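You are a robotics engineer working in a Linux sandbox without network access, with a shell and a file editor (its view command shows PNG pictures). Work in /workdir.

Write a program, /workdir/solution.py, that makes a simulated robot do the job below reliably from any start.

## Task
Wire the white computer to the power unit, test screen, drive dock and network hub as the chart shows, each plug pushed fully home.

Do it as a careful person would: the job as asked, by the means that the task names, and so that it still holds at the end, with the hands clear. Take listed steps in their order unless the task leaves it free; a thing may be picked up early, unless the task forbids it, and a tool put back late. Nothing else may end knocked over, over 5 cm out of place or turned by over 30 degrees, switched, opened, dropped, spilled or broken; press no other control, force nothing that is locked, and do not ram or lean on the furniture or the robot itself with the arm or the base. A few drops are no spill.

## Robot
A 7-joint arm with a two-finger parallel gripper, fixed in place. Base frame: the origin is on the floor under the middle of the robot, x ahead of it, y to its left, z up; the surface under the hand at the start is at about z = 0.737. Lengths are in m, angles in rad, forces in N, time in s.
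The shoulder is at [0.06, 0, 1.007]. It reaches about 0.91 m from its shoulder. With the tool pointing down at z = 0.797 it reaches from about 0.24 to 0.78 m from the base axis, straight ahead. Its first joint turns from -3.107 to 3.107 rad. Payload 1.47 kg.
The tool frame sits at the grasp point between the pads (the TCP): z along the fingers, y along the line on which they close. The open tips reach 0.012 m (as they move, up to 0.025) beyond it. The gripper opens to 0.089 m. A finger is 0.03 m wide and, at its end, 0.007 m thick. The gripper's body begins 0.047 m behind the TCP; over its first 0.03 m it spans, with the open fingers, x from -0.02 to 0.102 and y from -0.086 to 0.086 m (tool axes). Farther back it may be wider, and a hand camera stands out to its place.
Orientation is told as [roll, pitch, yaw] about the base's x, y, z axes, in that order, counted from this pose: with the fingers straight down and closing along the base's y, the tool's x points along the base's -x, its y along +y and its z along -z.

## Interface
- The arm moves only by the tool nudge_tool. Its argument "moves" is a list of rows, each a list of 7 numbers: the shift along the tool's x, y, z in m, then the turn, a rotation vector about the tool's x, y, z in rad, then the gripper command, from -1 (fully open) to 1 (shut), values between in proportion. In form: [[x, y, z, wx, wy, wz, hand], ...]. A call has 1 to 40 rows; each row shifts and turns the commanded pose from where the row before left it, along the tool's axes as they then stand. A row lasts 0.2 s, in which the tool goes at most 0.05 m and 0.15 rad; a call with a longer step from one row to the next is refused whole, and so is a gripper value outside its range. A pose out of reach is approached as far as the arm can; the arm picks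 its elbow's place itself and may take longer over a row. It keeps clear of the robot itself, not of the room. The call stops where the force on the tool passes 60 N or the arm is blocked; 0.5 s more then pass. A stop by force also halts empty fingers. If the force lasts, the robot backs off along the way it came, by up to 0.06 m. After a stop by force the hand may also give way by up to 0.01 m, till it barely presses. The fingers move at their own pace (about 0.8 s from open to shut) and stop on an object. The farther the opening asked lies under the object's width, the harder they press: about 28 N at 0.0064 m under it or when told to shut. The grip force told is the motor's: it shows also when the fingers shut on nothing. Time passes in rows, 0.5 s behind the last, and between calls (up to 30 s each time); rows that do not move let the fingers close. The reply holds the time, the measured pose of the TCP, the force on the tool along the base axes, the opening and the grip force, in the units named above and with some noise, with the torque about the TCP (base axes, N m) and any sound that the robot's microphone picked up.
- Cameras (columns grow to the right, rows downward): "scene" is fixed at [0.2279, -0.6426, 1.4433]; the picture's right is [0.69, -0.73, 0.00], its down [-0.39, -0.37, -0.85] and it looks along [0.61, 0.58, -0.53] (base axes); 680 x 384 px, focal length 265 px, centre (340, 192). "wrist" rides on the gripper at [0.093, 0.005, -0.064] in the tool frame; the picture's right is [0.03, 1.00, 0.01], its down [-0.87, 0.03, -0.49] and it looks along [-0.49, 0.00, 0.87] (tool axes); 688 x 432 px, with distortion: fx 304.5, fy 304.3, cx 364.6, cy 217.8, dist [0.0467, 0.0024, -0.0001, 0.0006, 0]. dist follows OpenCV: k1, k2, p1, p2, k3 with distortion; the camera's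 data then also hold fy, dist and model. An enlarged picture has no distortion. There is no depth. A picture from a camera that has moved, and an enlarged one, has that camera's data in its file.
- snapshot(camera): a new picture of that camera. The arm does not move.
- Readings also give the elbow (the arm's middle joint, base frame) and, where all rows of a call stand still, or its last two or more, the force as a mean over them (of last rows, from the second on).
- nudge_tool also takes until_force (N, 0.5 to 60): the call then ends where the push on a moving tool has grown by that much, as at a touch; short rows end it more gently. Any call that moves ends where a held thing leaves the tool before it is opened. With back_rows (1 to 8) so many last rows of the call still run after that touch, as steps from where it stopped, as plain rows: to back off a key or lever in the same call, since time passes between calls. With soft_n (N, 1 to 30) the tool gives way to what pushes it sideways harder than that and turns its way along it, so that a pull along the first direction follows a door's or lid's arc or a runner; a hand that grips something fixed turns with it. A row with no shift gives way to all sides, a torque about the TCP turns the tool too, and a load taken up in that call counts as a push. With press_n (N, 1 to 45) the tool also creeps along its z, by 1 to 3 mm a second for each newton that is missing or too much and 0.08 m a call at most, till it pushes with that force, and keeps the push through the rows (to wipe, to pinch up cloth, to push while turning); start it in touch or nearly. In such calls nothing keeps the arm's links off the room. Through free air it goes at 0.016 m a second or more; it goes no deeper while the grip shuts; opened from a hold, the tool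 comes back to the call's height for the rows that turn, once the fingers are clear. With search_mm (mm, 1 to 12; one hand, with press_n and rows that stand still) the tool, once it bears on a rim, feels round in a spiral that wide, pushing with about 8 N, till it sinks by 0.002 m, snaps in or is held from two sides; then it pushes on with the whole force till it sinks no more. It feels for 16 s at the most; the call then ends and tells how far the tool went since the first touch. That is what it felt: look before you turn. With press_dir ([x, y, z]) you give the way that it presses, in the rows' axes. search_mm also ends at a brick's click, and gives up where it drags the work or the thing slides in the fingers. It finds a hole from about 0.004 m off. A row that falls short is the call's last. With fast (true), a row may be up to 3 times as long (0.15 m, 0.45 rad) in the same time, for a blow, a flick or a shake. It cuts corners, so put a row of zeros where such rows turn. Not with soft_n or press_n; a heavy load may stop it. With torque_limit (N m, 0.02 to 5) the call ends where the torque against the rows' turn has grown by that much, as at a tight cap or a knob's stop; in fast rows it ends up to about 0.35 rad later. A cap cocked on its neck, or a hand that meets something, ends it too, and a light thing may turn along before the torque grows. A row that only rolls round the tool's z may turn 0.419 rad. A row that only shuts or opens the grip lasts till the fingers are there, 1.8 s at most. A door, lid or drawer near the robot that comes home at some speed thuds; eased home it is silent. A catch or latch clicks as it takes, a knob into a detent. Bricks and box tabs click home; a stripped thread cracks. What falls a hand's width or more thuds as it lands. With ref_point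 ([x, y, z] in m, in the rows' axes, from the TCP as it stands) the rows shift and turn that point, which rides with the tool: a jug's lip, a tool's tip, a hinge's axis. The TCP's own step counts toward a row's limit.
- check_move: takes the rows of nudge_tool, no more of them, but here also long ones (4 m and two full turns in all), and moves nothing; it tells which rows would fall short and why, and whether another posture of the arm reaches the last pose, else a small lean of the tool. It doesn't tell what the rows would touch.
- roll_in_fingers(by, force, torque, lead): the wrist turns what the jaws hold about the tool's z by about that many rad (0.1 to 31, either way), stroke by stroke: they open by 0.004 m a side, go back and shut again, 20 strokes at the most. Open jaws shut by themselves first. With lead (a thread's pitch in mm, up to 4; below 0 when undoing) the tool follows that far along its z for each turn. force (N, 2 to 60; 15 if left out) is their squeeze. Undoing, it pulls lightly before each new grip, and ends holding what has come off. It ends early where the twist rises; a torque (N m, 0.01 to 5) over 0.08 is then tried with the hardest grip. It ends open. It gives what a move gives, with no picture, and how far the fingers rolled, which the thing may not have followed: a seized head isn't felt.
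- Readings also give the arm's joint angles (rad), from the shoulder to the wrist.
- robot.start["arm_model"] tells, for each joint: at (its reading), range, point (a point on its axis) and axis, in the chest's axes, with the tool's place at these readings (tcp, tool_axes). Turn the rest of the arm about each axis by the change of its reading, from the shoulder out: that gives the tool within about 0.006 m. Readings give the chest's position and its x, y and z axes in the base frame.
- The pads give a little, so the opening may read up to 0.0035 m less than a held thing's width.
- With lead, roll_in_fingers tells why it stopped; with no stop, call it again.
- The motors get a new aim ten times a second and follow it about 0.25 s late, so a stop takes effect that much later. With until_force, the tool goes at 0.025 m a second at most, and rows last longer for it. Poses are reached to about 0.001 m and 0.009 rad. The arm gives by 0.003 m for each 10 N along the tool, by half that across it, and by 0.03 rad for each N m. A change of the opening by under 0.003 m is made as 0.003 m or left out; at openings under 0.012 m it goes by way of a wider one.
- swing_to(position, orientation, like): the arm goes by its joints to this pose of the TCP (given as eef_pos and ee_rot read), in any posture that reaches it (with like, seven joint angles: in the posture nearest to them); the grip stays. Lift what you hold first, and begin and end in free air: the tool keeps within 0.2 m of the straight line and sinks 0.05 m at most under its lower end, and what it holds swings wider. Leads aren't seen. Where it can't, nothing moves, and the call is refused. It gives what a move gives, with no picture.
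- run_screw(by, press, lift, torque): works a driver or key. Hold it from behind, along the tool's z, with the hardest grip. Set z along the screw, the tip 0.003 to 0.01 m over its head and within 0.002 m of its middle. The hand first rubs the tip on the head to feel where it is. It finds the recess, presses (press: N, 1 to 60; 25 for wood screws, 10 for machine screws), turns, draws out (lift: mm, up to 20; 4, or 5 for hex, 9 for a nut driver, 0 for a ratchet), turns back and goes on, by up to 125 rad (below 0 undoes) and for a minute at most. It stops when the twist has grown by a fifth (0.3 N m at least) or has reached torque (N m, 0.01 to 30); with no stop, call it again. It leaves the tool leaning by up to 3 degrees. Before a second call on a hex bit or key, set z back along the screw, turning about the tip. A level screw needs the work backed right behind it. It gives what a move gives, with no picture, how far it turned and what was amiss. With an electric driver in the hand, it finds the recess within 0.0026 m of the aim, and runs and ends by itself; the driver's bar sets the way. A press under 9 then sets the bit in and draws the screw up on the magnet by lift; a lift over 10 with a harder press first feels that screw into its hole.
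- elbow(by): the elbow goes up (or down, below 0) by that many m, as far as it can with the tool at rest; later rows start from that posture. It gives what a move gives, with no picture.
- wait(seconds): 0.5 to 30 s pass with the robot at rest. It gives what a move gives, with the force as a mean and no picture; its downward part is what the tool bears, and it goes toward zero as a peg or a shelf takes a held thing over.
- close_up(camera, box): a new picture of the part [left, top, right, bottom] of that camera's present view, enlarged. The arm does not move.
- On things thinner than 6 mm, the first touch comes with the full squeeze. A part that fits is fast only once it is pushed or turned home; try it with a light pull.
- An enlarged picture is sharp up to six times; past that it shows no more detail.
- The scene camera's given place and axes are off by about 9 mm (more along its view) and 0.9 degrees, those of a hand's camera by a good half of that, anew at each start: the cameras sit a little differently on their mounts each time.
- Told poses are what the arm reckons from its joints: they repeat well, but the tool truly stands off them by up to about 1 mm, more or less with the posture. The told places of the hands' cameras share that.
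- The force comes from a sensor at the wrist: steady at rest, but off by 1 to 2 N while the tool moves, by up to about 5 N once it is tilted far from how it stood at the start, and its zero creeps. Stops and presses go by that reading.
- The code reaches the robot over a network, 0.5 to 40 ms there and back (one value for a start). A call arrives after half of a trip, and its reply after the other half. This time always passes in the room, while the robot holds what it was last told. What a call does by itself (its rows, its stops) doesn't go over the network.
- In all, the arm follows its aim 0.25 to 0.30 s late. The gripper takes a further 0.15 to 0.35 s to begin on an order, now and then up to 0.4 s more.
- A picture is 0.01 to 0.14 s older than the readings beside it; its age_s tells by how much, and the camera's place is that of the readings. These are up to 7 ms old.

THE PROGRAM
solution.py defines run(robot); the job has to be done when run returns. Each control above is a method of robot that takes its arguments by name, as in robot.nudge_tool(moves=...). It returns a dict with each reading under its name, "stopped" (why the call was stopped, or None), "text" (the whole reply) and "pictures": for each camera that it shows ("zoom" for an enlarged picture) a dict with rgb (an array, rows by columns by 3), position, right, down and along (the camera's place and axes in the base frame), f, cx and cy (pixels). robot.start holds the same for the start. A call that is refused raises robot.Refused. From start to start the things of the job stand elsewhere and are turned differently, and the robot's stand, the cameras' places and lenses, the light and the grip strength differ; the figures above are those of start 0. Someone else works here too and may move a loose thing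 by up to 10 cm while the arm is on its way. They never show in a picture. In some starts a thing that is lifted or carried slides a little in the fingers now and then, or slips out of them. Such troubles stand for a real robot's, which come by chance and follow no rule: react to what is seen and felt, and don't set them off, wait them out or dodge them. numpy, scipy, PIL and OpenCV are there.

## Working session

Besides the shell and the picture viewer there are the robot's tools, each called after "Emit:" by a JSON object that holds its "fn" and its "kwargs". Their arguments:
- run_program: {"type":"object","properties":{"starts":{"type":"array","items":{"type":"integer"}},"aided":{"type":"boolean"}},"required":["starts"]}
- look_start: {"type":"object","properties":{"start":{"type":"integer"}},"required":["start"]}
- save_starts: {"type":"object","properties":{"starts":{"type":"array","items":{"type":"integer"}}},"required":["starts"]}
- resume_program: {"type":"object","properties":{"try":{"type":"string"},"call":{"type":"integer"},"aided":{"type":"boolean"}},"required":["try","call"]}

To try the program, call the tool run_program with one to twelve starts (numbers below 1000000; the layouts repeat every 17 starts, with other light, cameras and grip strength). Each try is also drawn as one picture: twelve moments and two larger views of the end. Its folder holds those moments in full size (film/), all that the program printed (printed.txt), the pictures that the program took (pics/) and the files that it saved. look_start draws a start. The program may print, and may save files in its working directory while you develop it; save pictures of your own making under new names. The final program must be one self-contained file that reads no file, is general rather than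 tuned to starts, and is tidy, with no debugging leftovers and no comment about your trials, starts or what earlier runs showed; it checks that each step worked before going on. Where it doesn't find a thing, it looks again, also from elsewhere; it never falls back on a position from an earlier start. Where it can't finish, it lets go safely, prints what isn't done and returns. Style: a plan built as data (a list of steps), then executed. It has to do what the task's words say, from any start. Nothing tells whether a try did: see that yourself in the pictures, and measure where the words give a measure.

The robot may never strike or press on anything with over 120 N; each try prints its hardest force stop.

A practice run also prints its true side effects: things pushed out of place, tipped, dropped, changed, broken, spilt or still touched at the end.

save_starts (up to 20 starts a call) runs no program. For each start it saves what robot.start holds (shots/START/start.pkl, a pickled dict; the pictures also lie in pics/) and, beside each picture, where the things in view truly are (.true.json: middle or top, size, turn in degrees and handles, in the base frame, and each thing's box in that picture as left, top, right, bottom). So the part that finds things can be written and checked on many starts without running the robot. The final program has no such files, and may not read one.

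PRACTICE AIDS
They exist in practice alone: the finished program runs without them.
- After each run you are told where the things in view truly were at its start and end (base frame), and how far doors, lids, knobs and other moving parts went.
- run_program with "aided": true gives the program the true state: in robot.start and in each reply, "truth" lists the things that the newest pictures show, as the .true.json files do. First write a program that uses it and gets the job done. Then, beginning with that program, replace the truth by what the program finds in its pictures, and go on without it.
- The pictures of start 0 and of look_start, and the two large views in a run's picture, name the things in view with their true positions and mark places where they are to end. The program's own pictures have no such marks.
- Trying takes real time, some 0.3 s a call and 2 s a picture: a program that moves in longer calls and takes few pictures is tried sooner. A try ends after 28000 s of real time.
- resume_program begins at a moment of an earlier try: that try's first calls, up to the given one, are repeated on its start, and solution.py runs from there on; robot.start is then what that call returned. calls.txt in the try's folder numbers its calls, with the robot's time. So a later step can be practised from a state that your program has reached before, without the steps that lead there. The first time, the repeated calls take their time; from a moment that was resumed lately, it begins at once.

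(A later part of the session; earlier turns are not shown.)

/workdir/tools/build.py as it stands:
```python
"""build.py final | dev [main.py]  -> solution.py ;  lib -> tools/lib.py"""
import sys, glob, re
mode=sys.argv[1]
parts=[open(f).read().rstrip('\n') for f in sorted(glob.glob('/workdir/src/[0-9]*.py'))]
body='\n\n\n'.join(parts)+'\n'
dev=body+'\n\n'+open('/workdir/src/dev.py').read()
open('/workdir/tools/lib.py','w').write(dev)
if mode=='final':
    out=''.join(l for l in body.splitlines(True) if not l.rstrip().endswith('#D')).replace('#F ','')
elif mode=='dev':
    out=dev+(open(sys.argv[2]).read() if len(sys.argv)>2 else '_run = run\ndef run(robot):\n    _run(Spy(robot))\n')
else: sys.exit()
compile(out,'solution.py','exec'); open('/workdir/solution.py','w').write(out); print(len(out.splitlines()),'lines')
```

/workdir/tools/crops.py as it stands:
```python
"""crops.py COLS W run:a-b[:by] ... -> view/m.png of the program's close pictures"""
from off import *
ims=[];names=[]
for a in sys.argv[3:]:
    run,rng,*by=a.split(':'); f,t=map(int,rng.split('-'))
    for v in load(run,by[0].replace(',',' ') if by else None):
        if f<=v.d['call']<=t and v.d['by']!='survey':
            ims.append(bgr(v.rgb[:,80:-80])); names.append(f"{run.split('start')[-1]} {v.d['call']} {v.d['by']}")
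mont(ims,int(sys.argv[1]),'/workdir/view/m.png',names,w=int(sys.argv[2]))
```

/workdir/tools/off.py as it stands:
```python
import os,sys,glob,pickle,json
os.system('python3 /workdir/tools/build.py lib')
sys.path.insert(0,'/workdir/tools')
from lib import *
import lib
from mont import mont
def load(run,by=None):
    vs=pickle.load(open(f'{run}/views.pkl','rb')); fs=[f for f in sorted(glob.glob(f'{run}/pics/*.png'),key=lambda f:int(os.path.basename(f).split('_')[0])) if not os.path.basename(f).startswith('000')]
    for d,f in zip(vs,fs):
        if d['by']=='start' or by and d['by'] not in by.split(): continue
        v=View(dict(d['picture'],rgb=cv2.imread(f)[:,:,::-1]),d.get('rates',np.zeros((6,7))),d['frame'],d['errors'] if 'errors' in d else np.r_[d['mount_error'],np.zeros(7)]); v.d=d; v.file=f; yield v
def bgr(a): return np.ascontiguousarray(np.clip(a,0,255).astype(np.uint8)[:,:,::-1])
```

```bash
cd /workdir && cat src/40_leads.py; cat src/dev.py; cat tools/summ.py
```

```text
THIN, THICK = 2, 8  # cells of a top view that a cord fills at least, and that only a plug fills


def ramp(values, low, high):
    return np.clip((values - low) / (high - low), 0, 1)


def plug_axes(plug):
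    """A plug's pose is [x, y, z, heading, pitch, roll] of its body's middle; its x runs to the tip."""
    heading, pitch, roll = plug[3:6]
    return Rotation.from_euler("ZYX", [heading, -pitch, roll]).as_matrix()


def cord_end(plug):
    return plug[:3] - (PLUG_LENGTH / 2 + RELIEF_LENGTH) * plug_axes(plug)[:, 0]


class TopView:
    """Where each lead's colour shows on the bench, from pictures taken at one place."""

    CELL, HEIGHT = 0.001, 0.005

    def __init__(self, *views):
        self.view = views[0]
        self.grid = sheet(self.HEIGHT * Z, X, Y, ticks(BENCH_FRONT, -0.002, self.CELL),
                          ticks(BENCH_RIGHT, BENCH_LEFT, self.CELL))
        self.seen = np.zeros(self.grid.shape[:2], bool)
        contrast = np.zeros(self.grid.shape, np.float32)
        for view in views:
            shown = view.shows(self.grid)
            if shown.any():
                colours = np.log(view.sample(self.grid) + 5)
                colours[~shown] = np.median(colours[shown], axis=0)
                bench = ndimage.median_filter(colours[::4, ::4], size=(15, 25, 1))
                contrast[shown] = (colours - cv2.resize(bench, shown.shape[::-1]))[shown]
                self.seen |= shown
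        red, green, blue = cv2.split(cv2.GaussianBlur(contrast, (0, 0), 0.6))
        tint, tone = (red + green) / 2 - blue, (red + green + blue) / 3
        self.tint, self.tone = tint, tone  #D
        grey = ramp(abs(tint), 0.35, 0.2)
        self.masks = {YELLOW: ramp(tint, 0.35, 0.7), BLUE: ramp(tint, -0.2, -0.45),
                      WHITE: ramp(tone, 0.12, 0.27) * grey,
                      BLACK: ndimage.grey_closing(ramp(tone, -0.3, -0.6), 5) * grey * (tone < 0.1)}

    def shows(self, layer, points):
        """What a layer over the bench holds where points in space are seen."""
        cells = (self.view.cast(points, self.HEIGHT) - self.grid[0, 0])[..., :2] / self.CELL
        return ndimage.map_coordinates(layer, np.moveaxis(cells, -1, 0), order=0)

    def crosses(self, lead, line):
        """Whether a lead is seen on top anywhere along a line of points."""
        return (self.shows(self.masks[lead], np.linspace(line[:-1], line[1:], 8)) > 0.8).sum() > 1

    def near(self, point, radius):
        return np.linalg.norm(self.grid - self.view.cast(point, self.HEIGHT), axis=-1) < radius

    def hide_tip(self, lead, plug):
        """Keeps a plug's own metal tip from being taken for another lead."""
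        tip = self.near(plug[:3] + (PLUG_LENGTH + lead.tip[0]) / 2 * plug_axes(plug)[:, 0], np.hypot(*lead.tip) / 2)
        for other in {WHITE, BLACK} - {lead}:
            self.masks[other][tip] = 0

    def thickest(self, lead):
        return self.grid.reshape(-1, 3)[ndimage.uniform_filter(self.masks[lead], 21).argmax()]

    def plugs(self, lead, sockets):
        """Poses and scores of patches of a plug's size with a cord behind and none ahead, outside the sockets."""
        across, along = np.meshgrid(around(0.04, self.CELL), around(0.04, self.CELL))
        headings = np.linspace(-np.pi, np.pi, 48, endpoint=False)
        end, side = PLUG_LENGTH / 2, lead.width / 2
        scores = []
        for heading in headings:
            ahead = along * np.cos(heading) + across * np.sin(heading)
            aside = abs(across * np.cos(heading) - along * np.sin(heading))
            body = abs(ahead) < end
            parts = ((0.8, body & (aside > 0.0038) & (aside < side)), (0.2, body & (aside < 0.0038)),
                     (-0.3, body & (aside > side + 0.002) & (aside < side + 0.006)),
                     (-0.3, (abs(abs(ahead) - end - 0.005) < 0.003) & (abs(aside - 0.008) < 0.003)),
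                     (0.25, (abs(ahead + end + 0.011) < 0.009) & (aside < 0.002)),
                     (-0.25, (abs(ahead - end - 0.016) < 0.005) & (aside < 0.003)))
            kernel = np.float32(sum(weight * part / part.sum() for weight, part in parts))
            scores.append(cv2.filter2D(self.masks[lead], -1, kernel, borderType=cv2.BORDER_CONSTANT))
        score, best = np.max(scores, axis=0), np.argmax(scores, axis=0)
        for socket, out, down in itertools.product(sockets, (0.0, 0.015), (0.0, SOCKET_HEIGHT)):
            score[self.near(socket - out * X - down * Z, 0.02)] = 0
        found = []
        while len(found) < 2 and score.max() > 0.55:
            cell = np.unravel_index(score.argmax(), score.shape)
            place = self.view.cast(self.grid[cell], lead.height / 2)
            found.append((np.r_[place, headings[best[cell]], 0.0, 0.0], score[cell]))
            score[self.near(place, 0.028)] = 0
        return found

    def others(self, lead, least=THIN, among=LEADS):
        """Where things at least so many cells thick lie that are not this lead, nor the shadows along it."""
        own = ndimage.maximum_filter(self.masks[lead], 7) > 0.5
        square = np.ones((least, least))
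        found = np.zeros_like(own)
        for other in set(among) - {lead}:
            found |= ndimage.binary_opening((self.masks[other] > 0.6) & ~(own & (other == BLACK)), square)
        if lead == WHITE and YELLOW in among:  # the other plugs' shiny tips look white too
            bodies = ndimage.binary_opening(self.masks[YELLOW] + self.masks[BLUE] > 0.6, np.ones((THICK, THICK)))
            found |= ndimage.binary_dilation(bodies, iterations=10) & (self.masks[WHITE] > 0.6)
        labels = ndimage.label(found)[0]
        return (np.bincount(labels.ravel()) > 40)[labels] & found

    def cord(self, lead, start, stop=None):
        """Points 1 cm apart along the lead's cord from start to stop, or as far as it can be followed."""
        own = self.masks[lead][::2, ::2]
        covered = ndimage.maximum_filter(self.others(lead) | ~self.seen, 5, mode="constant", cval=1)[::2, ::2]
        cost = np.minimum(1 + 40 * (1 - ndimage.uniform_filter(own, 2)) ** 2, np.where(covered, 5, 41)).ravel()
        index = np.arange(own.size).reshape(own.shape)
        steps = ((index[1:], index[:-1], 1), (index[:, 1:], index[:, :-1], 1),
                 (index[1:, 1:], index[:-1, :-1], 1.4), (index[1:, :-1], index[:-1, 1:], 1.4))
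        graph = sum(sparse.csr_matrix((length * (cost[one] + cost[other]).ravel(), (one.ravel(), other.ravel())),
                                      shape=(own.size, own.size)) for one, other, length in steps)
        places = self.grid[::2, ::2].reshape(-1, 3)

        def nearest(point):
            return np.linalg.norm(places - self.view.cast(point, self.HEIGHT), axis=1).argmin()

        distance, previous = dijkstra(graph, directed=False, indices=nearest(start), return_predecessors=True)
        if stop is None:
            path = [np.argmax(distance * (own.ravel() > 0.8) * (distance < 3 * lead.cord / self.CELL))]
        else:
            path = [nearest(stop)]
        while previous[path[-1]] >= 0:
            path.append(previous[path[-1]])
        line = ndimage.gaussian_filter1d(places[path[::-1]], 2, axis=0, mode="nearest")
        run = np.r_[0, np.linalg.norm(np.diff(line, axis=0), axis=1).cumsum()]
        line = np.transpose([np.interp(ticks(0, run[-1], 0.01), run, values) for values in line.T])
        return self.view.cast(line, CORD_WIDTH / 2)


def filled(tops, layers, points):
    """Which of the points lie in something that each top view shows in its layer."""
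    return np.all([top.shows(layer, points) for top, layer in zip(tops, layers)], axis=0)


def outline(view, lead, plug, hidden):
    """Points on the core of the rounded body that give its outline in a view, and the outward ways.

    Left out are the stretch where the cord leaves and a hidden width of the front.
    """
    half = np.array([PLUG_LENGTH, lead.width, lead.height]) / 2 - lead.corner
    corners = half * np.array(list(itertools.product((-1, 1), repeat=3)))

    def flat(points):
        pixels = view.project(plug[:3] + points @ plug_axes(plug).T) - view.project(plug[:3])
        return pixels @ [1, 1j] * view.pixel_size(plug[:3])

    hull = corners[cv2.convexHull(np.float32(np.c_[flat(corners).real, flat(corners).imag]), returnPoints=False)[:, 0]]
    ends = np.roll(hull, -1, axis=0)
    runs = flat(ends) - flat(hull)
    points, angles = [], []
    for start, stop, run, bend in zip(hull, ends, runs, np.angle(np.roll(runs, -1) / runs)):
        straight, curved = round(abs(run) / 0.001), round(abs(bend) * lead.corner / 0.0005)
        points.extend([*np.linspace(start, stop, straight), *[stop] * curved])
        angles.extend(np.angle(-1j * run) + np.r_[np.zeros(straight), np.linspace(0, bend, curved + 2)[1:-1]])
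    points, normals = np.array(points), np.exp(1j * np.array(angles))
    rim = (flat(points) + lead.corner * normals) * np.exp(-1j * np.angle(flat(0.01 * X)))
    shown = 2 * abs(rim.imag) > np.where(rim.real > 0, hidden, RELIEF_WIDTH + 0.001)
    return points[shown], np.c_[normals.real, normals.imag][shown]


def fit_plug(views, lead, guess, spread, seated=False):
    """Fits a plug's pose to its outlines; gives the pose and the share of the outline that agrees."""
    hidden = lead.width - 0.001 if seated else lead.tip[1] + 0.0015 if lead == WHITE else 0.0
    likenesses = [cv2.GaussianBlur(np.log(view.rgb + 12) @ np.float32(lead.colour), (0, 0), 1.0) for view in views]
    if lead in (BLUE, YELLOW):  # the edge between the bench and a lead of the opposite colour must not count
        likenesses = [image.clip(np.median(image) - 0.1) for image in likenesses]
    spread = np.r_[spread, 0.0002]
    frame = about_z(guess[3])

    def posed(change):
        return guess + np.r_[frame @ change[:3], change[3:6]]

    def rim(change, view, points, normals):
        """The last entry of the change is how much wider the plug looks than it is."""
        plug = posed(change)
        places = plug[:3] + points @ plug_axes(plug).T
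        scale = view.picture["f"] / ((places - view.place) @ view.axes[:, 2])
        return view.project(places) + normals * ((lead.corner + change[6]) * scale)[:, None], scale

    def misses(change):
        errors = []
        for view, points, normals, found in edges:
            pixels, scale = rim(change, view, points, normals)
            errors.extend(((pixels - found) * normals).sum(-1) / scale)
        return np.array(errors)

    def misfit(change):
        return np.r_[np.arctan(3 * misses(change) / reach) * reach / 0.0009, change / spread]

    fits = []
    for start in (0.0, -0.8, 0.8):
        change = start * spread[0] * np.eye(7)[0]
        for reach in (0.004, 0.0025, 0.0015, 0.0008):
            edges, total = [], 0
            for view, likeness in zip(views, likenesses):
                points, normals = outline(view, lead, posed(change), hidden)
                pixels, scale = rim(change, view, points, normals)
                play = sum(((rim(change + step, view, points, normals)[0] - pixels) * normals).sum(-1) ** 2
                           for step in np.diag(spread)) ** 0.5 / scale
                offsets = around(reach + 0.0004, 0.00005)
                lines = np.float32(pixels[:, None] + normals[:, None] * np.outer(scale, offsets)[..., None])
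                profiles = cv2.remap(likeness, lines, None, cv2.INTER_LINEAR, borderMode=cv2.BORDER_REPLICATE)
                drop = -20 * ndimage.gaussian_filter1d(profiles, 3, order=1)
                drop *= abs(offsets) < np.minimum(reach, 2 * play)[:, None]
                best, clear = drop.argmax(-1), drop.max(-1) > 0.2
                edges.append((view, points[clear], normals[clear], lines[np.arange(len(lines)), best][clear]))
                total += len(points)
            change = least_squares(misfit, change, x_scale=spread, max_nfev=20).x
        fits.append((posed(change), (abs(misses(change)) < 0.0004).sum() / total))
        if fits[-1][1] >= max(f[1] for f in fits): LAST['edges'] = edges; LAST['rims'] = [rim(change, v, *outline(v, lead, posed(change), hidden))[0] for v in views]; LAST['bias'] = change[6]  #D
    return max(fits, key=lambda fit: fit[1])


def fit_loose(views, lead, guess, eye):
    """The pose of a plug that lies flat, is tilted or hangs along the line of sight from the eye; or None."""
    sight = (eye - guess[:3]) / (eye[2] - guess[2])
    tilt = 0.001 if lead.width == lead.height else 0.15  # a round plug's roll neither shows nor matters
    flat, share = fit_plug(views, lead, guess, [0.004, 0.003, 0.00006, 0.15, 0.005, 0.001])
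    log('inspect', flat, share, LAST['bias'], versus(lead, flat) if DEV['truth'] else ''); LAST['share'] = LAST['flat'] = share  #D
    best, needed = flat if share > 0.5 else None, max(share + 0.12, 0.62)
    for rise, roll in ((0.0, 0.0), (0.003, np.pi / 2), (0.009, 0.0), (0.018, 0.0), (0.027, 0.0)):
        if needed < 1.0 and not (roll and lead.width == lead.height):
            plug = np.r_[guess[:3] + rise * sight, guess[3], 0.0, roll]
            plug, _ = fit_plug(views, lead, plug, [0.004, 0.003, 0.004, 0.15, 0.02, tilt / 8])
            plug, share = fit_plug(views, lead, plug, [0.001, 0.001, 0.002, 0.05, 0.15, tilt])
            log('inspect', plug, share, LAST['bias'], versus(lead, plug) if DEV['truth'] else '')  #D
            if share > needed and (lead != BLACK or plug[2] > flat[2] + 0.004):  # its shadow seems to raise it
                best, needed = plug, share + 0.12
                LAST['share'] = share  #D
    return best


def fit_roll(views, lead, plug):
    """Settles between the rolls that give a plug nearly the same outline."""
    fits = []
    for roll in (0.0, 0.35, -0.35, 0.7, -0.7, np.pi / 2):
        rough, _ = fit_plug(views, lead, np.r_[plug[:5], roll], [0.002, 0.002, 0.004, 0.05, 0.02, 0.02])
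        fits.append(fit_plug(views, lead, rough, [0.001, 0.001, 0.002, 0.05, 0.15, 0.15]))
        log('fit_roll', *fits[-1], LAST['bias'], versus(lead, fits[-1][0]))  #D
    return max(fits, key=lambda fit: fit[1] - 0.03 * abs(fit[0][5]))[0]
# ---- development aids
import pickle, time, sys
np.set_printoptions(precision=4, suppress=True, linewidth=220)
LAST = {}
LOGF = [None]
DEV = dict(call=0, arm=None, truth=None, views=[], t=0)
def log(*a):
    a = [round(float(x), 4) if isinstance(x, (float, np.floating)) else x for x in a]
    if LOGF[0] is not False: print(f"[{DEV['call']} {DEV['t']}]", *a, file=LOGF[0] or sys.stdout, flush=True)
class Spy:
    def __init__(s, robot):
        s._r = robot; s.start = robot.start; s.Refused = robot.Refused
        LOGF[0] = open('log.txt', 'w')
    def __getattr__(s, name):
        def call(**k):
            DEV['call'] += 1
            try: r = getattr(s._r, name)(**k)
            except s.Refused as e:
                log('   REFUSED', name, str(e)[:200]); raise
            DEV['t'] = r.get('time_s', DEV['t'])
            if r.get('truth') and name in ('snapshot', 'close_up'): DEV['truth'] = r['truth']
            if name == 'check_move' and 'would fall short' in r: log('   short', str(r['would fall short'])[:160])
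            return r
        return call
def _caller():
    f = sys._getframe(2)
    while f.f_code.co_name in ('two_views', '<listcomp>'): f = f.f_back
    return f.f_code.co_name
_move, _look, _init = Arm.move, Arm.look, Arm.__init__
def _dmove(s, *p, **k):
    ok = _move(s, *p, **k); r = s.reading
    log('   mv', sys._getframe(1).f_code.co_name, s.pose().round(4), 'err', ((s.pose() - (p[-1] if p else s.aim))[:3] * 1000).round(1), 'F', s.force().round(1), 'w', r['grip_width'], 'q', np.round(r['joint angles'], 1), '' if ok else 'STOP ' + str(r['stopped'])[:70], r.get('heard') or '')
    return ok
def _dlook(s, *a):
    v = _look(s, *a)
    DEV['views'].append(dict(call=DEV['call'], by=_caller(), tag=DEV.get('tag'), frame=s.frame, errors=s.errors, rates=v.told[2], pose=s.pose(), aim=s.aim, opening=s.opening, width=s.grip_width(), truth=DEV['truth'], args=a, mount=s.mount,
                             plugged=set(DEV['bench'].plugged) if 'bench' in DEV else set(), sockets=dict(DEV['bench'].sockets) if 'bench' in DEV else None,
                             picture={k: x for k, x in v.picture.items() if k != 'rgb'}))
    pickle.dump(DEV['views'], open('views.pkl', 'wb'))
    return v
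_binit = Bench.__init__
def _dbinit(s, *a):
    _binit(s, *a); DEV['bench'] = s
Arm.move, Arm.look, Bench.__init__ = _dmove, _dlook, _dbinit
def true_plugs(truth, frame, lead):
    """[(body centre, heading, tilt)] in the bench frame"""
    col = lead.name.split()[0]; out = []; B = about_z(-frame[3])
    for t in truth or []:
        if t['name'] == col + ' plug':
            c = B @ (np.array(t['centre']) - frame[:3]); h = np.radians(t['yaw'] + 90) - frame[3]
            out.append((c, wrap(h), t.get('tilt', 0)))
    return out
def versus(lead, plug, truth=None, frame=None):
    """truth minus estimate, in the plug's heading frame (mm), heading (deg), tilt"""
    c = true_plugs(truth or DEV['truth'], DEV['bench'].arm.frame if frame is None else frame, lead)
    if not c: return ''
    p, h, t = min(c, key=lambda x: np.linalg.norm(x[0] - plug[:3]))
    d = about_z(-plug[3]) @ (p - plug[:3]) - (lead.tip[0] - RELIEF_LENGTH) / 2 * X
    return f'TRUE{(d * 1000).round(1)} {np.degrees(wrap(2 * (h - plug[3])) / 2):.0f} {t}'
"""summ.py RUNDIR... : one line per event of interest"""
import sys,re
for d in sys.argv[1:]:
    out=[]; peak=0; n=0
    for l in open(d+'/log.txt'):
        m=re.match(r'\[(\d+) [\d.]+\] (.*)',l)
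        if not m: continue
        c,t=m.groups()
        if t.startswith('push'):
            f=float(re.findall(r'\[([^\]]*)\]',t)[1].split()[0]); peak=max(peak,-f); n+=1
        elif t.startswith('SEATED'):
            out.append("ok" if peak<26 and n<15 else f"ok({peak:.0f}N/{n})"); peak=n=0
        elif t.startswith('SETBACK'): out.append(f'@{c} !!{t[8:].split()[0]} '+t.split('lead ',1)[-1]+(f' {peak:.0f}N/{n}' if n else '')); peak=n=0
        elif 'STOP' in t and "mv hover" not in t and "STOP None" not in t and not ('mv rub' in t and 'changed by' in t): out.append(f'@{c} STOP {t.split()[1]}:'+t.split('STOP')[1][:60].strip())
        elif 'REFUSED' in t: out.append(f'@{c} refused')
        elif t.startswith('*'): out.append(f'@{c} {t[1:]}')
        elif t.startswith('   mv') and re.search(r'thud|crack',t): out.append(f'@{c} THUD')
    print(d.split('/')[-1]+':',re.sub(' +',' ','; '.join(out)).replace('0.','.').replace('stopped in row','row').replace('the force on the tool changed by as much','force'))
```

```bash
cd /workdir && python3 tools/build.py dev && python3 -c "import ast;ast.parse(open('solution.py').read())" && tail -5 solution.py
```

```text
1450 lines
    d = about_z(-plug[3]) @ (p - plug[:3]) - (lead.tip[0] - RELIEF_LENGTH) / 2 * X
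    return f'TRUE{(d * 1000).round(1)} {np.degrees(wrap(2 * (h - plug[3])) / 2):.0f} {t}'
_run = run
def run(robot):
    _run(Spy(robot))
```

Emit:
{"fn": "run_program", "kwargs": {"starts": [25,42,24,31,32,19,44,21], "aided": true}}

```text
start 25: the program ran to its end; ended at 623 s after 436 calls; force stops 0; side effects: none; picture: runs/025_start25/film.png
truly, at the start (base frame, m): black lead middle [0.531, 0.292, 0.75]; black plug middle [0.57, 0.482, 0.753], turned -21.0 degrees; black plug middle [0.522, 0.095, 0.753], turned -179.0 degrees; yellow lead middle [0.361, 0.233, 0.747]; yellow plug middle [0.42, 0.408, 0.754], turned -42.0 degrees; yellow plug middle [0.378, 0.041, 0.754], turned -160.0 degrees; white lead middle [0.479, 0.394, 0.75]; white plug middle [0.52, 0.545, 0.753], turned -25.0 degrees; white plug middle [0.501, 0.235, 0.753], turned -162.0 degrees; blue lead middle [0.585, 0.087, 0.75]; blue plug middle [0.588, 0.246, 0.752], turned 5.0 degrees; blue plug middle [0.562, -0.071, 0.752], turned 169.0 degrees
truly, at the end (base frame, m): black lead middle [0.547, 0.448, 0.765]; black plug middle [0.646, 0.554, 0.783], turned -93.0 degrees; black plug middle [0.629, 0.328, 0.783], turned -95.0 degrees; yellow lead middle [0.517, 0.052, 0.769]; yellow plug middle [0.617, 0.144, 0.783], turned -94.0 degrees; yellow plug middle [0.6, -0.068, 0.783], turned -96.0 degrees; white lead middle [0.55, 0.374, 0.773]; white plug middle [0.637, 0.435, 0.783], turned -94.0 degrees; white plug middle [0.625, 0.284, 0.783], turned -95.0 degrees; blue lead middle [0.533, 0.135, 0.771]; blue plug middle [0.618, 0.19, 0.783], turned -94.0 degrees; blue plug middle [0.608, 0.054, 0.783], turned -94.0 degrees
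All eight plugs are home.

start 42: the program ran to its end; ended at 645 s after 441 calls; force stops 0; side effects: none; picture: runs/025_start42/film.png
truly, at the start (base frame, m): black lead middle [0.531, 0.293, 0.75]; black plug middle [0.581, 0.474, 0.753], turned -32.0 degrees; black plug middle [0.517, 0.097, 0.753], turned 175.0 degrees; yellow lead middle [0.35, 0.23, 0.744]; yellow plug middle [0.421, 0.378, 0.754], turned -63.0 degrees; yellow plug middle [0.394, 0.048, 0.754], turned -151.0 degrees; white lead middle [0.475, 0.393, 0.75]; white plug middle [0.524, 0.536, 0.753], turned -34.0 degrees; white plug middle [0.51, 0.239, 0.753], turned -153.0 degrees; blue lead middle [0.581, 0.081, 0.75]; blue plug middle [0.589, 0.241, 0.752], turned 1.0 degrees; blue plug middle [0.56, -0.076, 0.752], turned 171.0 degrees
truly, at the end (base frame, m): black lead middle [0.551, 0.457, 0.766]; black plug middle [0.647, 0.555, 0.783], turned -94.0 degrees; black plug middle [0.629, 0.328, 0.783], turned -95.0 degrees; yellow lead middle [0.517, 0.051, 0.769]; yellow plug middle [0.617, 0.144, 0.783], turned -95.0 degrees; yellow plug middle [0.6, -0.068, 0.783], turned -95.0 degrees; white lead middle [0.55, 0.373, 0.773]; white plug middle [0.637, 0.435, 0.783], turned -94.0 degrees; white plug middle [0.626, 0.284, 0.783], turned -94.0 degrees; blue lead middle [0.533, 0.135, 0.771]; blue plug middle [0.618, 0.19, 0.783], turned -95.0 degrees; blue plug middle [0.608, 0.054, 0.783], turned -94.0 degrees
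All eight plugs are home.

start 24: the program ran to its end; ended at 608 s after 423 calls; force stops 1, the hardest at 84 N; side effects: none; picture: runs/025_start24/film.png
truly, at the start (base frame, m): black lead middle [0.464, 0.374, 0.75]; black plug middle [0.408, 0.563, 0.753], turned 27.0 degrees; black plug middle [0.454, 0.18, 0.753], turned 168.0 degrees; yellow lead middle [0.556, 0.205, 0.752]; yellow plug middle [0.618, 0.386, 0.753], turned -2.0 degrees; yellow plug middle [0.433, 0.06, 0.753], turned 142.0 degrees; white lead middle [0.549, 0.33, 0.75]; white plug middle [0.494, 0.485, 0.752], turned 20.0 degrees; white plug middle [0.606, 0.176, 0.752], turned -160.0 degrees; blue lead middle [0.593, 0.136, 0.75]; blue plug middle [0.585, 0.295, 0.753], turned -2.0 degrees; blue plug middle [0.611, -0.022, 0.752], turned -173.0 degrees
truly, at the end (base frame, m): black lead middle [0.534, 0.427, 0.764]; black plug middle [0.613, 0.54, 0.782], turned -83.0 degrees; black plug middle [0.634, 0.314, 0.783], turned -86.0 degrees; yellow lead middle [0.569, 0.026, 0.767]; yellow plug middle [0.651, 0.131, 0.783], turned -85.0 degrees; yellow plug middle [0.67, -0.082, 0.783], turned -85.0 degrees; white lead middle [0.553, 0.345, 0.767]; white plug middle [0.624, 0.421, 0.783], turned -85.0 degrees; white plug middle [0.637, 0.27, 0.783], turned -84.0 degrees; blue lead middle [0.571, 0.109, 0.77]; blue plug middle [0.645, 0.176, 0.783], turned -85.0 degrees; blue plug middle [0.657, 0.041, 0.783], turned -85.0 degrees
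All eight plugs are home.

start 31: the program ran to its end; ended at 664 s after 453 calls; force stops 0; side effects: none; picture: runs/025_start31/film.png
truly, at the start (base frame, m): black lead middle [0.255, 0.383, 0.749]; yellow lead middle [0.458, 0.207, 0.75]; yellow plug middle [0.35, 0.367, 0.752], turned 39.0 degrees; yellow plug middle [0.489, 0.029, 0.752], turned 163.0 degrees; white lead middle [0.362, 0.399, 0.749]; white plug middle [0.355, 0.56, 0.751], turned 9.0 degrees; white plug middle [0.312, 0.251, 0.751], turned 153.0 degrees; blue lead middle [0.44, 0.28, 0.748]; blue plug middle [0.429, 0.436, 0.751], turned 15.0 degrees; blue plug middle [0.434, 0.127, 0.751], turned -174.0 degrees; wiring chart middle [0.741, 0.478, 0.884], turned -78.0 degrees
truly, at the end (base frame, m): black lead middle [0.331, 0.539, 0.762]; black plug middle [0.391, 0.669, 0.781], turned -76.0 degrees; black plug middle [0.447, 0.449, 0.781], turned -76.0 degrees; yellow lead middle [0.431, 0.153, 0.763]; yellow plug middle [0.495, 0.271, 0.782], turned -76.0 degrees; yellow plug middle [0.547, 0.064, 0.782], turned -76.0 degrees; white lead middle [0.362, 0.456, 0.762]; white plug middle [0.42, 0.553, 0.781], turned -75.0 degrees; white plug middle [0.458, 0.405, 0.781], turned -74.0 degrees; blue lead middle [0.42, 0.241, 0.768]; blue plug middle [0.481, 0.315, 0.781], turned -76.0 degrees; blue plug middle [0.515, 0.183, 0.781], turned -76.0 degrees
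All eight plugs are home.

start 32: the program ran to its end; ended at 748 s after 543 calls; force stops 0; side effects: none; picture: runs/025_start32/film.png
truly, at the start (base frame, m): black lead middle [0.494, 0.222, 0.747]; black plug middle [0.53, 0.394, 0.75], turned -44.0 degrees; black plug middle [0.507, 0.031, 0.75], turned 172.0 degrees; yellow lead middle [0.422, -0.002, 0.747]; yellow plug middle [0.464, 0.186, 0.75], turned -17.0 degrees; yellow plug middle [0.469, -0.175, 0.75], turned -127.0 degrees; white lead middle [0.584, 0.138, 0.747]; white plug middle [0.563, 0.3, 0.749], turned 19.0 degrees; white plug middle [0.595, -0.026, 0.749], turned -174.0 degrees; blue lead middle [0.56, -0.026, 0.747]; blue plug middle [0.563, 0.134, 0.749], turned -1.0 degrees; blue plug middle [0.557, -0.185, 0.749], turned 179.0 degrees
truly, at the end (base frame, m): black lead middle [0.556, 0.346, 0.762]; black plug middle [0.646, 0.456, 0.779], turned -89.0 degrees; black plug middle [0.646, 0.228, 0.78], turned -90.0 degrees; yellow lead middle [0.556, -0.055, 0.766]; yellow plug middle [0.647, 0.044, 0.78], turned -90.0 degrees; yellow plug middle [0.647, -0.169, 0.78], turned -90.0 degrees; white lead middle [0.565, 0.265, 0.763]; white plug middle [0.646, 0.336, 0.779], turned -90.0 degrees; white plug middle [0.646, 0.184, 0.78], turned -90.0 degrees; blue lead middle [0.564, 0.029, 0.768]; blue plug middle [0.645, 0.09, 0.78], turned -90.0 degrees; blue plug middle [0.645, -0.046, 0.779], turned -90.0 degrees
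All eight plugs are home.

start 19: the program ran to its end; ended at 790 s after 528 calls; force stops 0; side effects: none; picture: runs/025_start19/film.png
truly, at the start (base frame, m): black lead middle [0.406, 0.329, 0.739]; black plug middle [0.378, 0.523, 0.741], turned -12.0 degrees; black plug middle [0.486, 0.155, 0.741], turned -136.0 degrees; yellow lead middle [0.383, 0.193, 0.739]; yellow plug middle [0.448, 0.374, 0.748], turned -28.0 degrees; yellow plug middle [0.363, -0.002, 0.742], turned -179.0 degrees; white lead middle [0.458, 0.5, 0.738]; white plug middle [0.543, 0.611, 0.741], turned -65.0 degrees; white plug middle [0.478, 0.351, 0.741], turned -141.0 degrees; blue lead middle [0.524, 0.152, 0.738]; blue plug middle [0.555, 0.307, 0.74], turned -1.0 degrees; blue plug middle [0.461, 0.008, 0.74], turned 147.0 degrees
truly, at the end (base frame, m): black lead middle [0.523, 0.436, 0.756]; black plug middle [0.604, 0.571, 0.771], turned -89.0 degrees; black plug middle [0.597, 0.344, 0.771], turned -91.0 degrees; yellow lead middle [0.5, 0.071, 0.752]; yellow plug middle [0.593, 0.16, 0.771], turned -92.0 degrees; yellow plug middle [0.586, -0.053, 0.771], turned -92.0 degrees; white lead middle [0.521, 0.394, 0.76]; white plug middle [0.599, 0.452, 0.771], turned -92.0 degrees; white plug middle [0.595, 0.3, 0.771], turned -92.0 degrees; blue lead middle [0.511, 0.149, 0.756]; blue plug middle [0.592, 0.206, 0.771], turned -92.0 degrees; blue plug middle [0.588, 0.07, 0.77], turned -93.0 degrees
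All eight plugs are home.

start 44: the program ran to its end; ended at 647 s after 441 calls; force stops 0; side effects: none; picture: runs/025_start44/film.png
truly, at the start (base frame, m): black lead middle [0.421, 0.417, 0.736]; black plug middle [0.369, 0.605, 0.739], turned 16.0 degrees; black plug middle [0.41, 0.231, 0.739], turned 157.0 degrees; yellow lead middle [0.489, 0.26, 0.736]; yellow plug middle [0.593, 0.409, 0.739], turned -60.0 degrees; yellow plug middle [0.428, 0.077, 0.739], turned 159.0 degrees; white lead middle [0.47, 0.379, 0.736]; white plug middle [0.482, 0.544, 0.738], turned -1.0 degrees; white plug middle [0.462, 0.215, 0.738], turned -178.0 degrees; blue lead middle [0.498, 0.105, 0.736]; blue plug middle [0.563, 0.246, 0.738], turned -22.0 degrees; blue plug middle [0.505, -0.028, 0.738], turned -128.0 degrees
truly, at the end (base frame, m): black lead middle [0.508, 0.496, 0.752]; black plug middle [0.6, 0.602, 0.769], turned -91.0 degrees; black plug middle [0.594, 0.375, 0.769], turned -92.0 degrees; yellow lead middle [0.496, 0.092, 0.754]; yellow plug middle [0.591, 0.19, 0.769], turned -91.0 degrees; yellow plug middle [0.585, -0.022, 0.769], turned -92.0 degrees; white lead middle [0.512, 0.415, 0.761]; white plug middle [0.597, 0.482, 0.77], turned -92.0 degrees; white plug middle [0.592, 0.331, 0.769], turned -91.0 degrees; blue lead middle [0.51, 0.178, 0.757]; blue plug middle [0.59, 0.237, 0.769], turned -92.0 degrees; blue plug middle [0.586, 0.1, 0.769], turned -91.0 degrees
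All eight plugs are home.

start 21: the program ran to its end; ended at 938 s after 649 calls; force stops 0; side effects: none; picture: runs/025_start21/film.png
truly, at the start (base frame, m): black lead middle [0.338, 0.307, 0.732]; black plug middle [0.416, 0.445, 0.737], turned -77.0 degrees; black plug middle [0.368, 0.118, 0.737], turned -162.0 degrees; yellow lead middle [0.331, -0.035, 0.728]; yellow plug middle [0.411, 0.121, 0.738], turned -51.0 degrees; yellow plug middle [0.381, -0.206, 0.738], turned -130.0 degrees; white lead middle [0.438, 0.148, 0.734]; white plug middle [0.422, 0.311, 0.737], turned 10.0 degrees; white plug middle [0.448, -0.016, 0.737], turned -177.0 degrees; blue lead middle [0.526, 0.082, 0.734]; blue plug middle [0.513, 0.237, 0.736], turned 21.0 degrees; blue plug middle [0.522, -0.073, 0.736], turned 156.0 degrees
truly, at the end (base frame, m): black lead middle [0.511, 0.346, 0.75]; black plug middle [0.602, 0.454, 0.767], turned -90.0 degrees; black plug middle [0.599, 0.226, 0.768], turned -91.0 degrees; yellow lead middle [0.508, -0.056, 0.75]; yellow plug middle [0.599, 0.042, 0.767], turned -90.0 degrees; yellow plug middle [0.597, -0.171, 0.767], turned -91.0 degrees; white lead middle [0.518, 0.266, 0.756]; white plug middle [0.6, 0.334, 0.767], turned -90.0 degrees; white plug middle [0.599, 0.182, 0.767], turned -91.0 degrees; blue lead middle [0.517, 0.024, 0.751]; blue plug middle [0.598, 0.088, 0.767], turned -90.0 degrees; blue plug middle [0.597, -0.047, 0.767], turned -91.0 degrees
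All eight plugs are home.
```

```bash
cd /workdir && python3 tools/summ.py runs/025_* | cut -c1-900
```

```text
025_start19: ok; ok; ok; @157 covered; @159 drag whi 4 [-.17 .15] [-.02 .07]; @172 drag whi 11 [-.12 .21] [.02 .01]; @185 drag whi 14 [-.11 .23] [.01 .01]; @198 drag whi 14 [-.11 .24] [.01 .01]; @201 !!white the fingers closed on nothing; @210 !!white the lead cannot be got at; @218 no plug; @219 drag whi 15 [-.12 .24] [.02 .01]; @222 !!white the fingers closed on nothing; @231 drag whi 14 [-.11 .23] [.01 . ]; @245 drag whi 15 [-.11 .24] [.01 . ]; @259 drag whi 15 [-.11 .24] [.01 . ]; ok; ok; ok; ok; @453 swing whi 4 [-.22 .22] [ .08 -.11]; ok
025_start21: ok; ok; ok; @159 no grasp; @169 slide whi [-.19 -.03 -1.79] [.03 .02] [1.25 .03]; ok; @244 mouth 17.2; @252 rim 17.2; @260 rim 17.2; @268 rim 17.2; @277 rim 16.8; @286 rim 16.8; @295 rim 16.8; @303 rim 16.8; @304 width .0172; @318 laid out [-.02 .02]; @318 !!blue the plug did not go in 18N/37; ok; @366 refused; @378 high -.37; @400 mouth 17.5; @409 mouth 17.2; @417 mouth 17.2; @425 rim 17.2; @433 rim 17.2; @441 rim 17.2; @449 rim 17.2; @457 rim 17.2; @465 rim 17.2; @473 rim 17.2; @474 width .0175; @486 STOP lay_out:row 6: the arm was blocked (forearm on something; @488 laid out [.05 .02]; @488 !!blue the plug did not go in 17N/43; ok; ok; ok
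025_start24: ok; ok; @113 covered; @118 high ; ok; @156 covered; @164 STOP rub:row 3: the force on the tool passed its limit at; @165 slide whi [-.14 .27 1.74] [-.03 .01] [-1.25 .03]; ok; ok; @259 covered; @260 drag blu 3 [-.1 .03] [-.01 -.07]; ok; ok; ok
025_start25: ok; ok; @117 high ; @127 STOP carry:row 6: force; @127 !!white the lead was caught or lost on the way; ok; ok; @226 no grasp; @230 no grasp; @241 slide blu [-.05 -.31 -1.68] [-.05 .03] [1.5 .03]; ok; ok; @336 high .05; ok; ok
025_start31: ok; ok; ok; ok; ok; @239 covered; @240 drag blu 5 [-.1 -. ] [-.05 -.05]; @257 covered; @258 drag blu 3 [-.14 -.03] [-.05 -.05]; ok; @305 STOP rise:row 1: the arm was blocked (arm near the robot's; @318 roll 1.4666; @326 roll 1.5786; @327 turn over -1; ok; ok
025_start32: @56 mouth 12.2; ok(22N/18); ok; ok; @170 roll .6158; @181 slide whi [-.09 -.06 -1.23] [-.05 .03] [-1.25 .03]; @197 high .24; @200 STOP close_on:row 9: force; @220 mouth 21.3; @230 mouth 21.3; @239 mouth 21.3; @249 rim 21.3; @258 rim 21.3; @267 rim 21.3; @276 rim 21.3; @286 mouth 21.3; @296 mouth 21.3; @297 width .0213; @311 laid out [-.06 .03]; @311 !!white the plug did not go in 18N/50; ok; ok; @396 refused; ok; ok; ok
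025_start42: ok; @75 high ; ok; @114 covered; ok; @159 covered; @160 drag whi 6 [-.16 .21] [-.02 -.07]; ok; @218 no grasp; @222 no grasp; @233 slide blu [-.05 -.32 -1.66] [-.05 .03] [1.5 .03]; ok; @283 covered; @284 drag blu 3 [-.09 . ] [-.05 -.04]; ok; ok; ok
025_start44: ok; ok; @121 covered; @126 high ; ok; @166 covered; @167 drag whi 5 [-.16 .19] [-.04 -.06]; ok; ok; @264 no grasp; @282 slide blu [-.03 .02 .6 ] [-.12 -.06] [-.25 .03]; @294 high ; ok; ok; ok
```

```bash
cd /workdir && tools/lg runs/025_start24 150 166 inspect | cut -c1-230; echo; tools/lg runs/025_start21 474 490 | cut -c1-260; echo; tools/lg runs/025_start31 302 309 | cut -c1-260
```

```text
150 mv swing [-.2007 .098 .45 .0562 .3855 .0031] err [-.7 -2. -.] F [-.1 .1 -.2] w .0308 q [.5 -.2 .2 1.7 -.2 1.3 .6] 
152 loose [(0.85, ([-.137, .27 , 1.702]))]
153 mv hover [-.248 .2511 .1307 -.0004 .6075 .006] err [-.3 -.3 .4] F [.7 .3 -.5] w .0308 q [.8 .3 .3 2.1 -1. .7 1.8] 
155 mv hover [-.146 .2691 .1559 -.0014 .2072 .0054] err [.1 -.6 1.7] F [.6 -.1 -.3] w .0308 q [.6 .6 .4 1.5 -.4 1. 1.] 
156 *covered
158 mv reach [-.1379 .2681 .0971 -1.2464 .0235 .0045] err [-.2 -.5 .6] F [.4 .1 -.6] w .0 q [.7 .7 .2 1.3 -.2 1.1 2.1] 
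159 mv rub [-.1377 .2693 .0417 -1.2464 .0235 .0065] err [. .7 1.2] F [.1 -. -.3] w .0 q [.7 .8 .2 1.4 -.2 1. 2.1] 
160 mv rub [-.1373 .2686 .033 -1.2465 .0245 .0045] err [.5 -. 6.6] F [.4 -.1 1.1] w .0 q [.7 .8 .2 1.4 -.2 1. 2.1] STOP stopped in row 9: the force on the tool changed by
161 mv rub [-.1373 .2686 .0329 -1.2465 .0235 .0065] err [-. . .9] F [.1 -.4 2.1] w .0 q [.7 .8 .2 1.4 -.2 1. 2.1] 
161 rub [-.4 -.4 2.7] .001
162 mv rub [-.1476 .2722 .0324 -1.3945 .0236 .0044] err [-.4 .3 .9] F [2.7 .1 2.2] w .0 q [.7 .8 .2 1.4 -.2 .9 2.3] 
162 rub [2.2 . 2.8] .0015
163 mv rub [-.1553 .2753 .0324 -1.5403 .0237 .0114] err [1.8 . 1.4] F [4.2 -.5 3.1] w .0 q [.8 .8 .2 1.4 -.2 .9 2.4] 
163 rub [3.7 -.6 3.7] .002
164 mv rub [-.1608 .2784 .036 -1.6013 .0187 .0113] err [6.1 -.2 5.1] F [.7 1.4 4.8] w .0 q [.8 .8 .1 1.4 -.2 .9 2.5] STOP stopped in row 3: the force on the tool passed i
164 rub [.3 1.4 5.4] .0021
165 mv rub [-.1594 .2761 .0533 -1.6023 .0257 .0093] err [1.4 -2.3 -2.7] F [.4 -.1 -.7] w .0 q [.8 .8 .1 1.4 -.2 1. 2.5] 
165 *slide whi [-.14 .27 1.74] [-.03 .01] [-1.25 .03]
166 mv rise [-.1601 .2766 .1475 -1.6022 .0237 .0103] err [.7 -1.7 -2.5] F [.2 .5 -.8] w .03 q [.8 .7 .1 1.3 -.1 1.2 2.5] 

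474 *width .0175
488 *laid out [.05 .02]
488 SETBACK blue USB lead the plug did not go in

303 gap computer USB 2 [.1 . -.] -.0016 1.0 TRUE[.1 .6 -.2] -0 90
303 SEATED computer USB 2 [-.1
```

```bash
cd /workdir && grep -E '^\[(164) ' runs/025_start24/log.txt | cut -c1-400; sed -n '164,165p' runs/025_start24/calls.txt | cut -c1-700; grep -E '^\[(48[3-8]) ' runs/025_start21/log.txt | cut -c1-300;  grep -E '^ *486' runs/025_start21/calls.txt | cut -c1-500; grep -E '^\[(30[3-8]) ' runs/025_start31/log.txt | cut -c1-300;  grep -E '^ *305' runs/025_start31/calls.txt | cut -c1-500; grep -h "passed i" runs/02[01]_*/log.txt | cut -c1-250
```

```text
[164 223.6]    mv rub [-0.1608  0.2784  0.036  -1.6013  0.0187  0.0113] err [ 6.1 -0.2  5.1] F [0.7 1.4 4.8] w 0.0 q [ 0.8  0.8  0.1  1.4 -0.2  0.9  2.5] STOP stopped in row 3: the force on the tool passed its limit at 84 N (the  
[164 223.6] rub [0.3 1.4 5.4] 0.0021
164 223.6 s nudge_tool
165 224.7 s nudge_tool
[483 679.8]    mv carry [-0.2162  0.0128  0.0849  2.2081  0.8051 -0.3684] err [ 1.   1.2 -0.1] F [-0.4  0.3  0.7] w 0.0168 q [-2.7 -0.8  2.5  2.1 -1.9 -1.4 -0.3]  
[484 680.6]    mv carry [-0.2161  0.0128  0.0849  2.2001  0.805  -0.3683] err [ 0.7  1.4 -0.1] F [-0.6  0.1  0.7] w 0.0168 q [-2.7 -0.8  2.5  2.1 -1.9 -1.4 -0.3]  
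[485 684.1]    mv carry [-0.156   0.0336  0.0849  2.2087  1.0151 -0.0011] err [ 0.6  1.1 -0.1] F [-0.7  0.3  0.3] w 0.0168 q [-2.9 -1.1  2.8  1.3 -2.2 -1.7  0.4]  
[486 687.6]    mv lay_out [-0.1629  0.0393  0.051   2.2119  1.0061 -0.0123] err [-6.3  6.7 22. ] F [-0.5  0.1  0.2] w 0.0168 q [-2.9 -1.2  2.8  1.3 -2.1 -1.6  0.4] STOP stopped in row 6: the arm was blocked (forearm on something outside);  
[487 688.8]    mv grip [-0.1628  0.0393  0.051   2.211   1.0062 -0.0129] err [ 0.1  0.  -0. ] F [-0.6  0.1  0.3] w 0.0269 q [-2.9 -1.2  2.8  1.3 -2.1 -1.6  0.4]  
[488 691.3]    mv let_go [-0.1502  0.0223  0.089   2.2111  1.0062 -0.0129] err [ 0.2  0.1 -0.4] F [-0.6  0.1  0.6] w 0.0269 q [-3.  -1.1  2.8  1.3 -2.2 -1.7  0.4]  
[488 691.3] *laid out [0.05 0.02]
[488 691.3] SETBACK blue USB lead the plug did not go in
486 688.8 s nudge_tool
[303 442.9] gap computer USB 2 [ 0.1  0.  -0. ] -0.0016 1.0 TRUE[ 0.1  0.6 -0.2] -0 90
[303 442.9] SEATED computer USB 2 [ -0.1
[304 445.4]    mv rise [-0.0476 -0.0451  0.1505  0.0017  0.7897 -0.0004] err [0.5 0.5 0.5] F [-1.3  1.5 -0.3] w 0.0272 q [ 2.4  0.1 -1.8  2.4 -1.7  0.2  2. ]  
[305 446.8]    mv rise [-0.0482 -0.045   0.1494 -0.0002  0.7919 -0.0031] err [ 121.8    0.7 -110.6] F [-0.2 -0.1 -1.9] w 0.0272 q [ 2.2  0.4 -1.7  2.4 -1.6 -0.1  2.1] STOP stopped in row 1: the arm was blocked (arm near the robot's body); the 
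[306 448.9]    mv rise [-0.1144 -0.0695  0.281  -0.0076  0.6121  0.0004] err [  85.6   30.5 -169. ] F [-0.5  0.8 -0.4] w 0.0272 q [ 3.1  0.8 -2.3  2.6  0.5  0.6  0.2] STOP None 
[308 453.4]    mv swing [-0.1999 -0.0999  0.4506 -0.0146  0.386   0.0011] err [0.1 0.1 0.6] F [-0.3  0.6 -0.5] w 0.0272 q [ 0.8 -0.7  0.   2.1 -0.2  1.4  0.6]  
305 446.8 s nudge_tool
[262 388.0]    mv rub [-0.1112 -0.0292  0.0364 -0.4534  0.0151  0.0001] err [-0.9 -0.9  0.8] F [-2.  -0.7  7.9] w 0.0 q [ 0.3  0.4 -0.1  2.1  0.   0.6  0.7] STOP stopped in row 4: the force on the tool passed its limit at 60 N (the  
```

```bash
cd /workdir && tools/py tools/crops.py 3 450 025_start24:153-172 2>&1 | tail -2
```

```text
                   ~~~~^^^^^^^^^^^^^^^^^^^^^^^^^
FileNotFoundError: [Errno 2] No such file or directory: '025_start24/views.pkl'
```

```bash
cd /workdir && tools/py tools/crops.py 3 450 runs/025_start24:153-176 2>&1 | tail -2; ls runs/025_start24 ; grep -o "mv [a-z_]* .*" runs/025_start31/log.txt | awk '{print}' | sed -n '1,1p' | cut -c1-200; grep -E '^\[(2[7-9][0-9]|30[0-4]) ' runs/025_start31/log.txt | grep ' mv ' | sed -E 's/err.*q /q /' | cut -c1-140 | awk 'NR%2==0'
```

```text
calls.txt
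film
film.png
log.txt
pics
printed.txt
solution.py
views.pkl
mv unwind [ 0.4274  0.2721  0.3283 -5.6516 -0.003   0.002 ] err [ 0.3 -0.1  0. ] F [0.1 0.2 0.1] w 0.0888 q [ 0.5 -0.1  0.1  1.8  0.   1.4 -0. ]  
[273 402.6]    mv hover [-0.1972  0.0198  0.1656  0.0053  0.2057 -0.0043] q [ 1.  -0.2  0.   2.5 -0.2  0.7  0.9]  
[278 409.9]    mv close_on [-0.2008 -0.009   0.0295  1.6899  0.7953 -0.    ] q [ 2.3 -0.8 -1.8  2.7  0.3  0.2 -1.9]  
[281 412.1]    mv carry [-0.2008 -0.0092  0.0393  1.6911  0.7973  0.002 ] q [ 2.3 -0.8 -1.8  2.7  0.4  0.2 -1.9]  
[283 417.0]    mv carry [-0.1504 -0.0094  0.0845  1.6899  0.8014  0.0047] q [ 2.2 -0.7 -1.7  2.6  0.3  0.4 -1.8]  
[285 421.2]    mv carry [-0.0858 -0.0405  0.0849  0.2569  0.3523 -0.0033] q [ 2.9 -0.1 -2.3  2.5 -0.6  0.2  0.7]  
[287 424.3]    mv carry [-0.0533 -0.0458  0.0695  0.0043  0.7961  0.0025] q [ 2.9 -0.3 -2.2  2.5 -2.1  0.6  2.3]  
[290 427.3]    mv push [-0.0423 -0.0458  0.06    0.0014  0.7922 -0.0002] q [ 2.8 -0.5 -2.1  2.4 -2.1  0.7  2.2]  
[292 429.8]    mv push [-0.0375 -0.0458  0.0599  0.0029  0.7893  0.0013] q [ 2.7 -0.5 -2.   2.4 -2.1  0.7  2.2]  
[294 432.1]    mv push [-0.0362 -0.0455  0.0601 -0.0021  0.7873  0.0013] q [ 2.7 -0.5 -2.   2.4 -2.1  0.7  2.2]  
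[296 434.4]    mv push [-0.0352 -0.0456  0.06    0.0045  0.7873 -0.005 ] q [ 2.7 -0.5 -2.   2.4 -2.1  0.7  2.2]  
[298 436.7]    mv push [-0.0311 -0.0455  0.0598  0.0019  0.7923  0.0013] q [ 2.7 -0.5 -2.   2.4 -2.1  0.7  2.2]  
[300 439.2]    mv push [-0.0313 -0.0455  0.06    0.0003  0.7903 -0.0022] q [ 2.7 -0.5 -2.   2.4 -2.1  0.7  2.2]  
[302 442.9]    mv let_go [-0.0472 -0.0454  0.1024  0.0003  0.7905 -0.002 ] q [ 2.6 -0.3 -1.9  2.5 -2.   0.6  2.1]  
```

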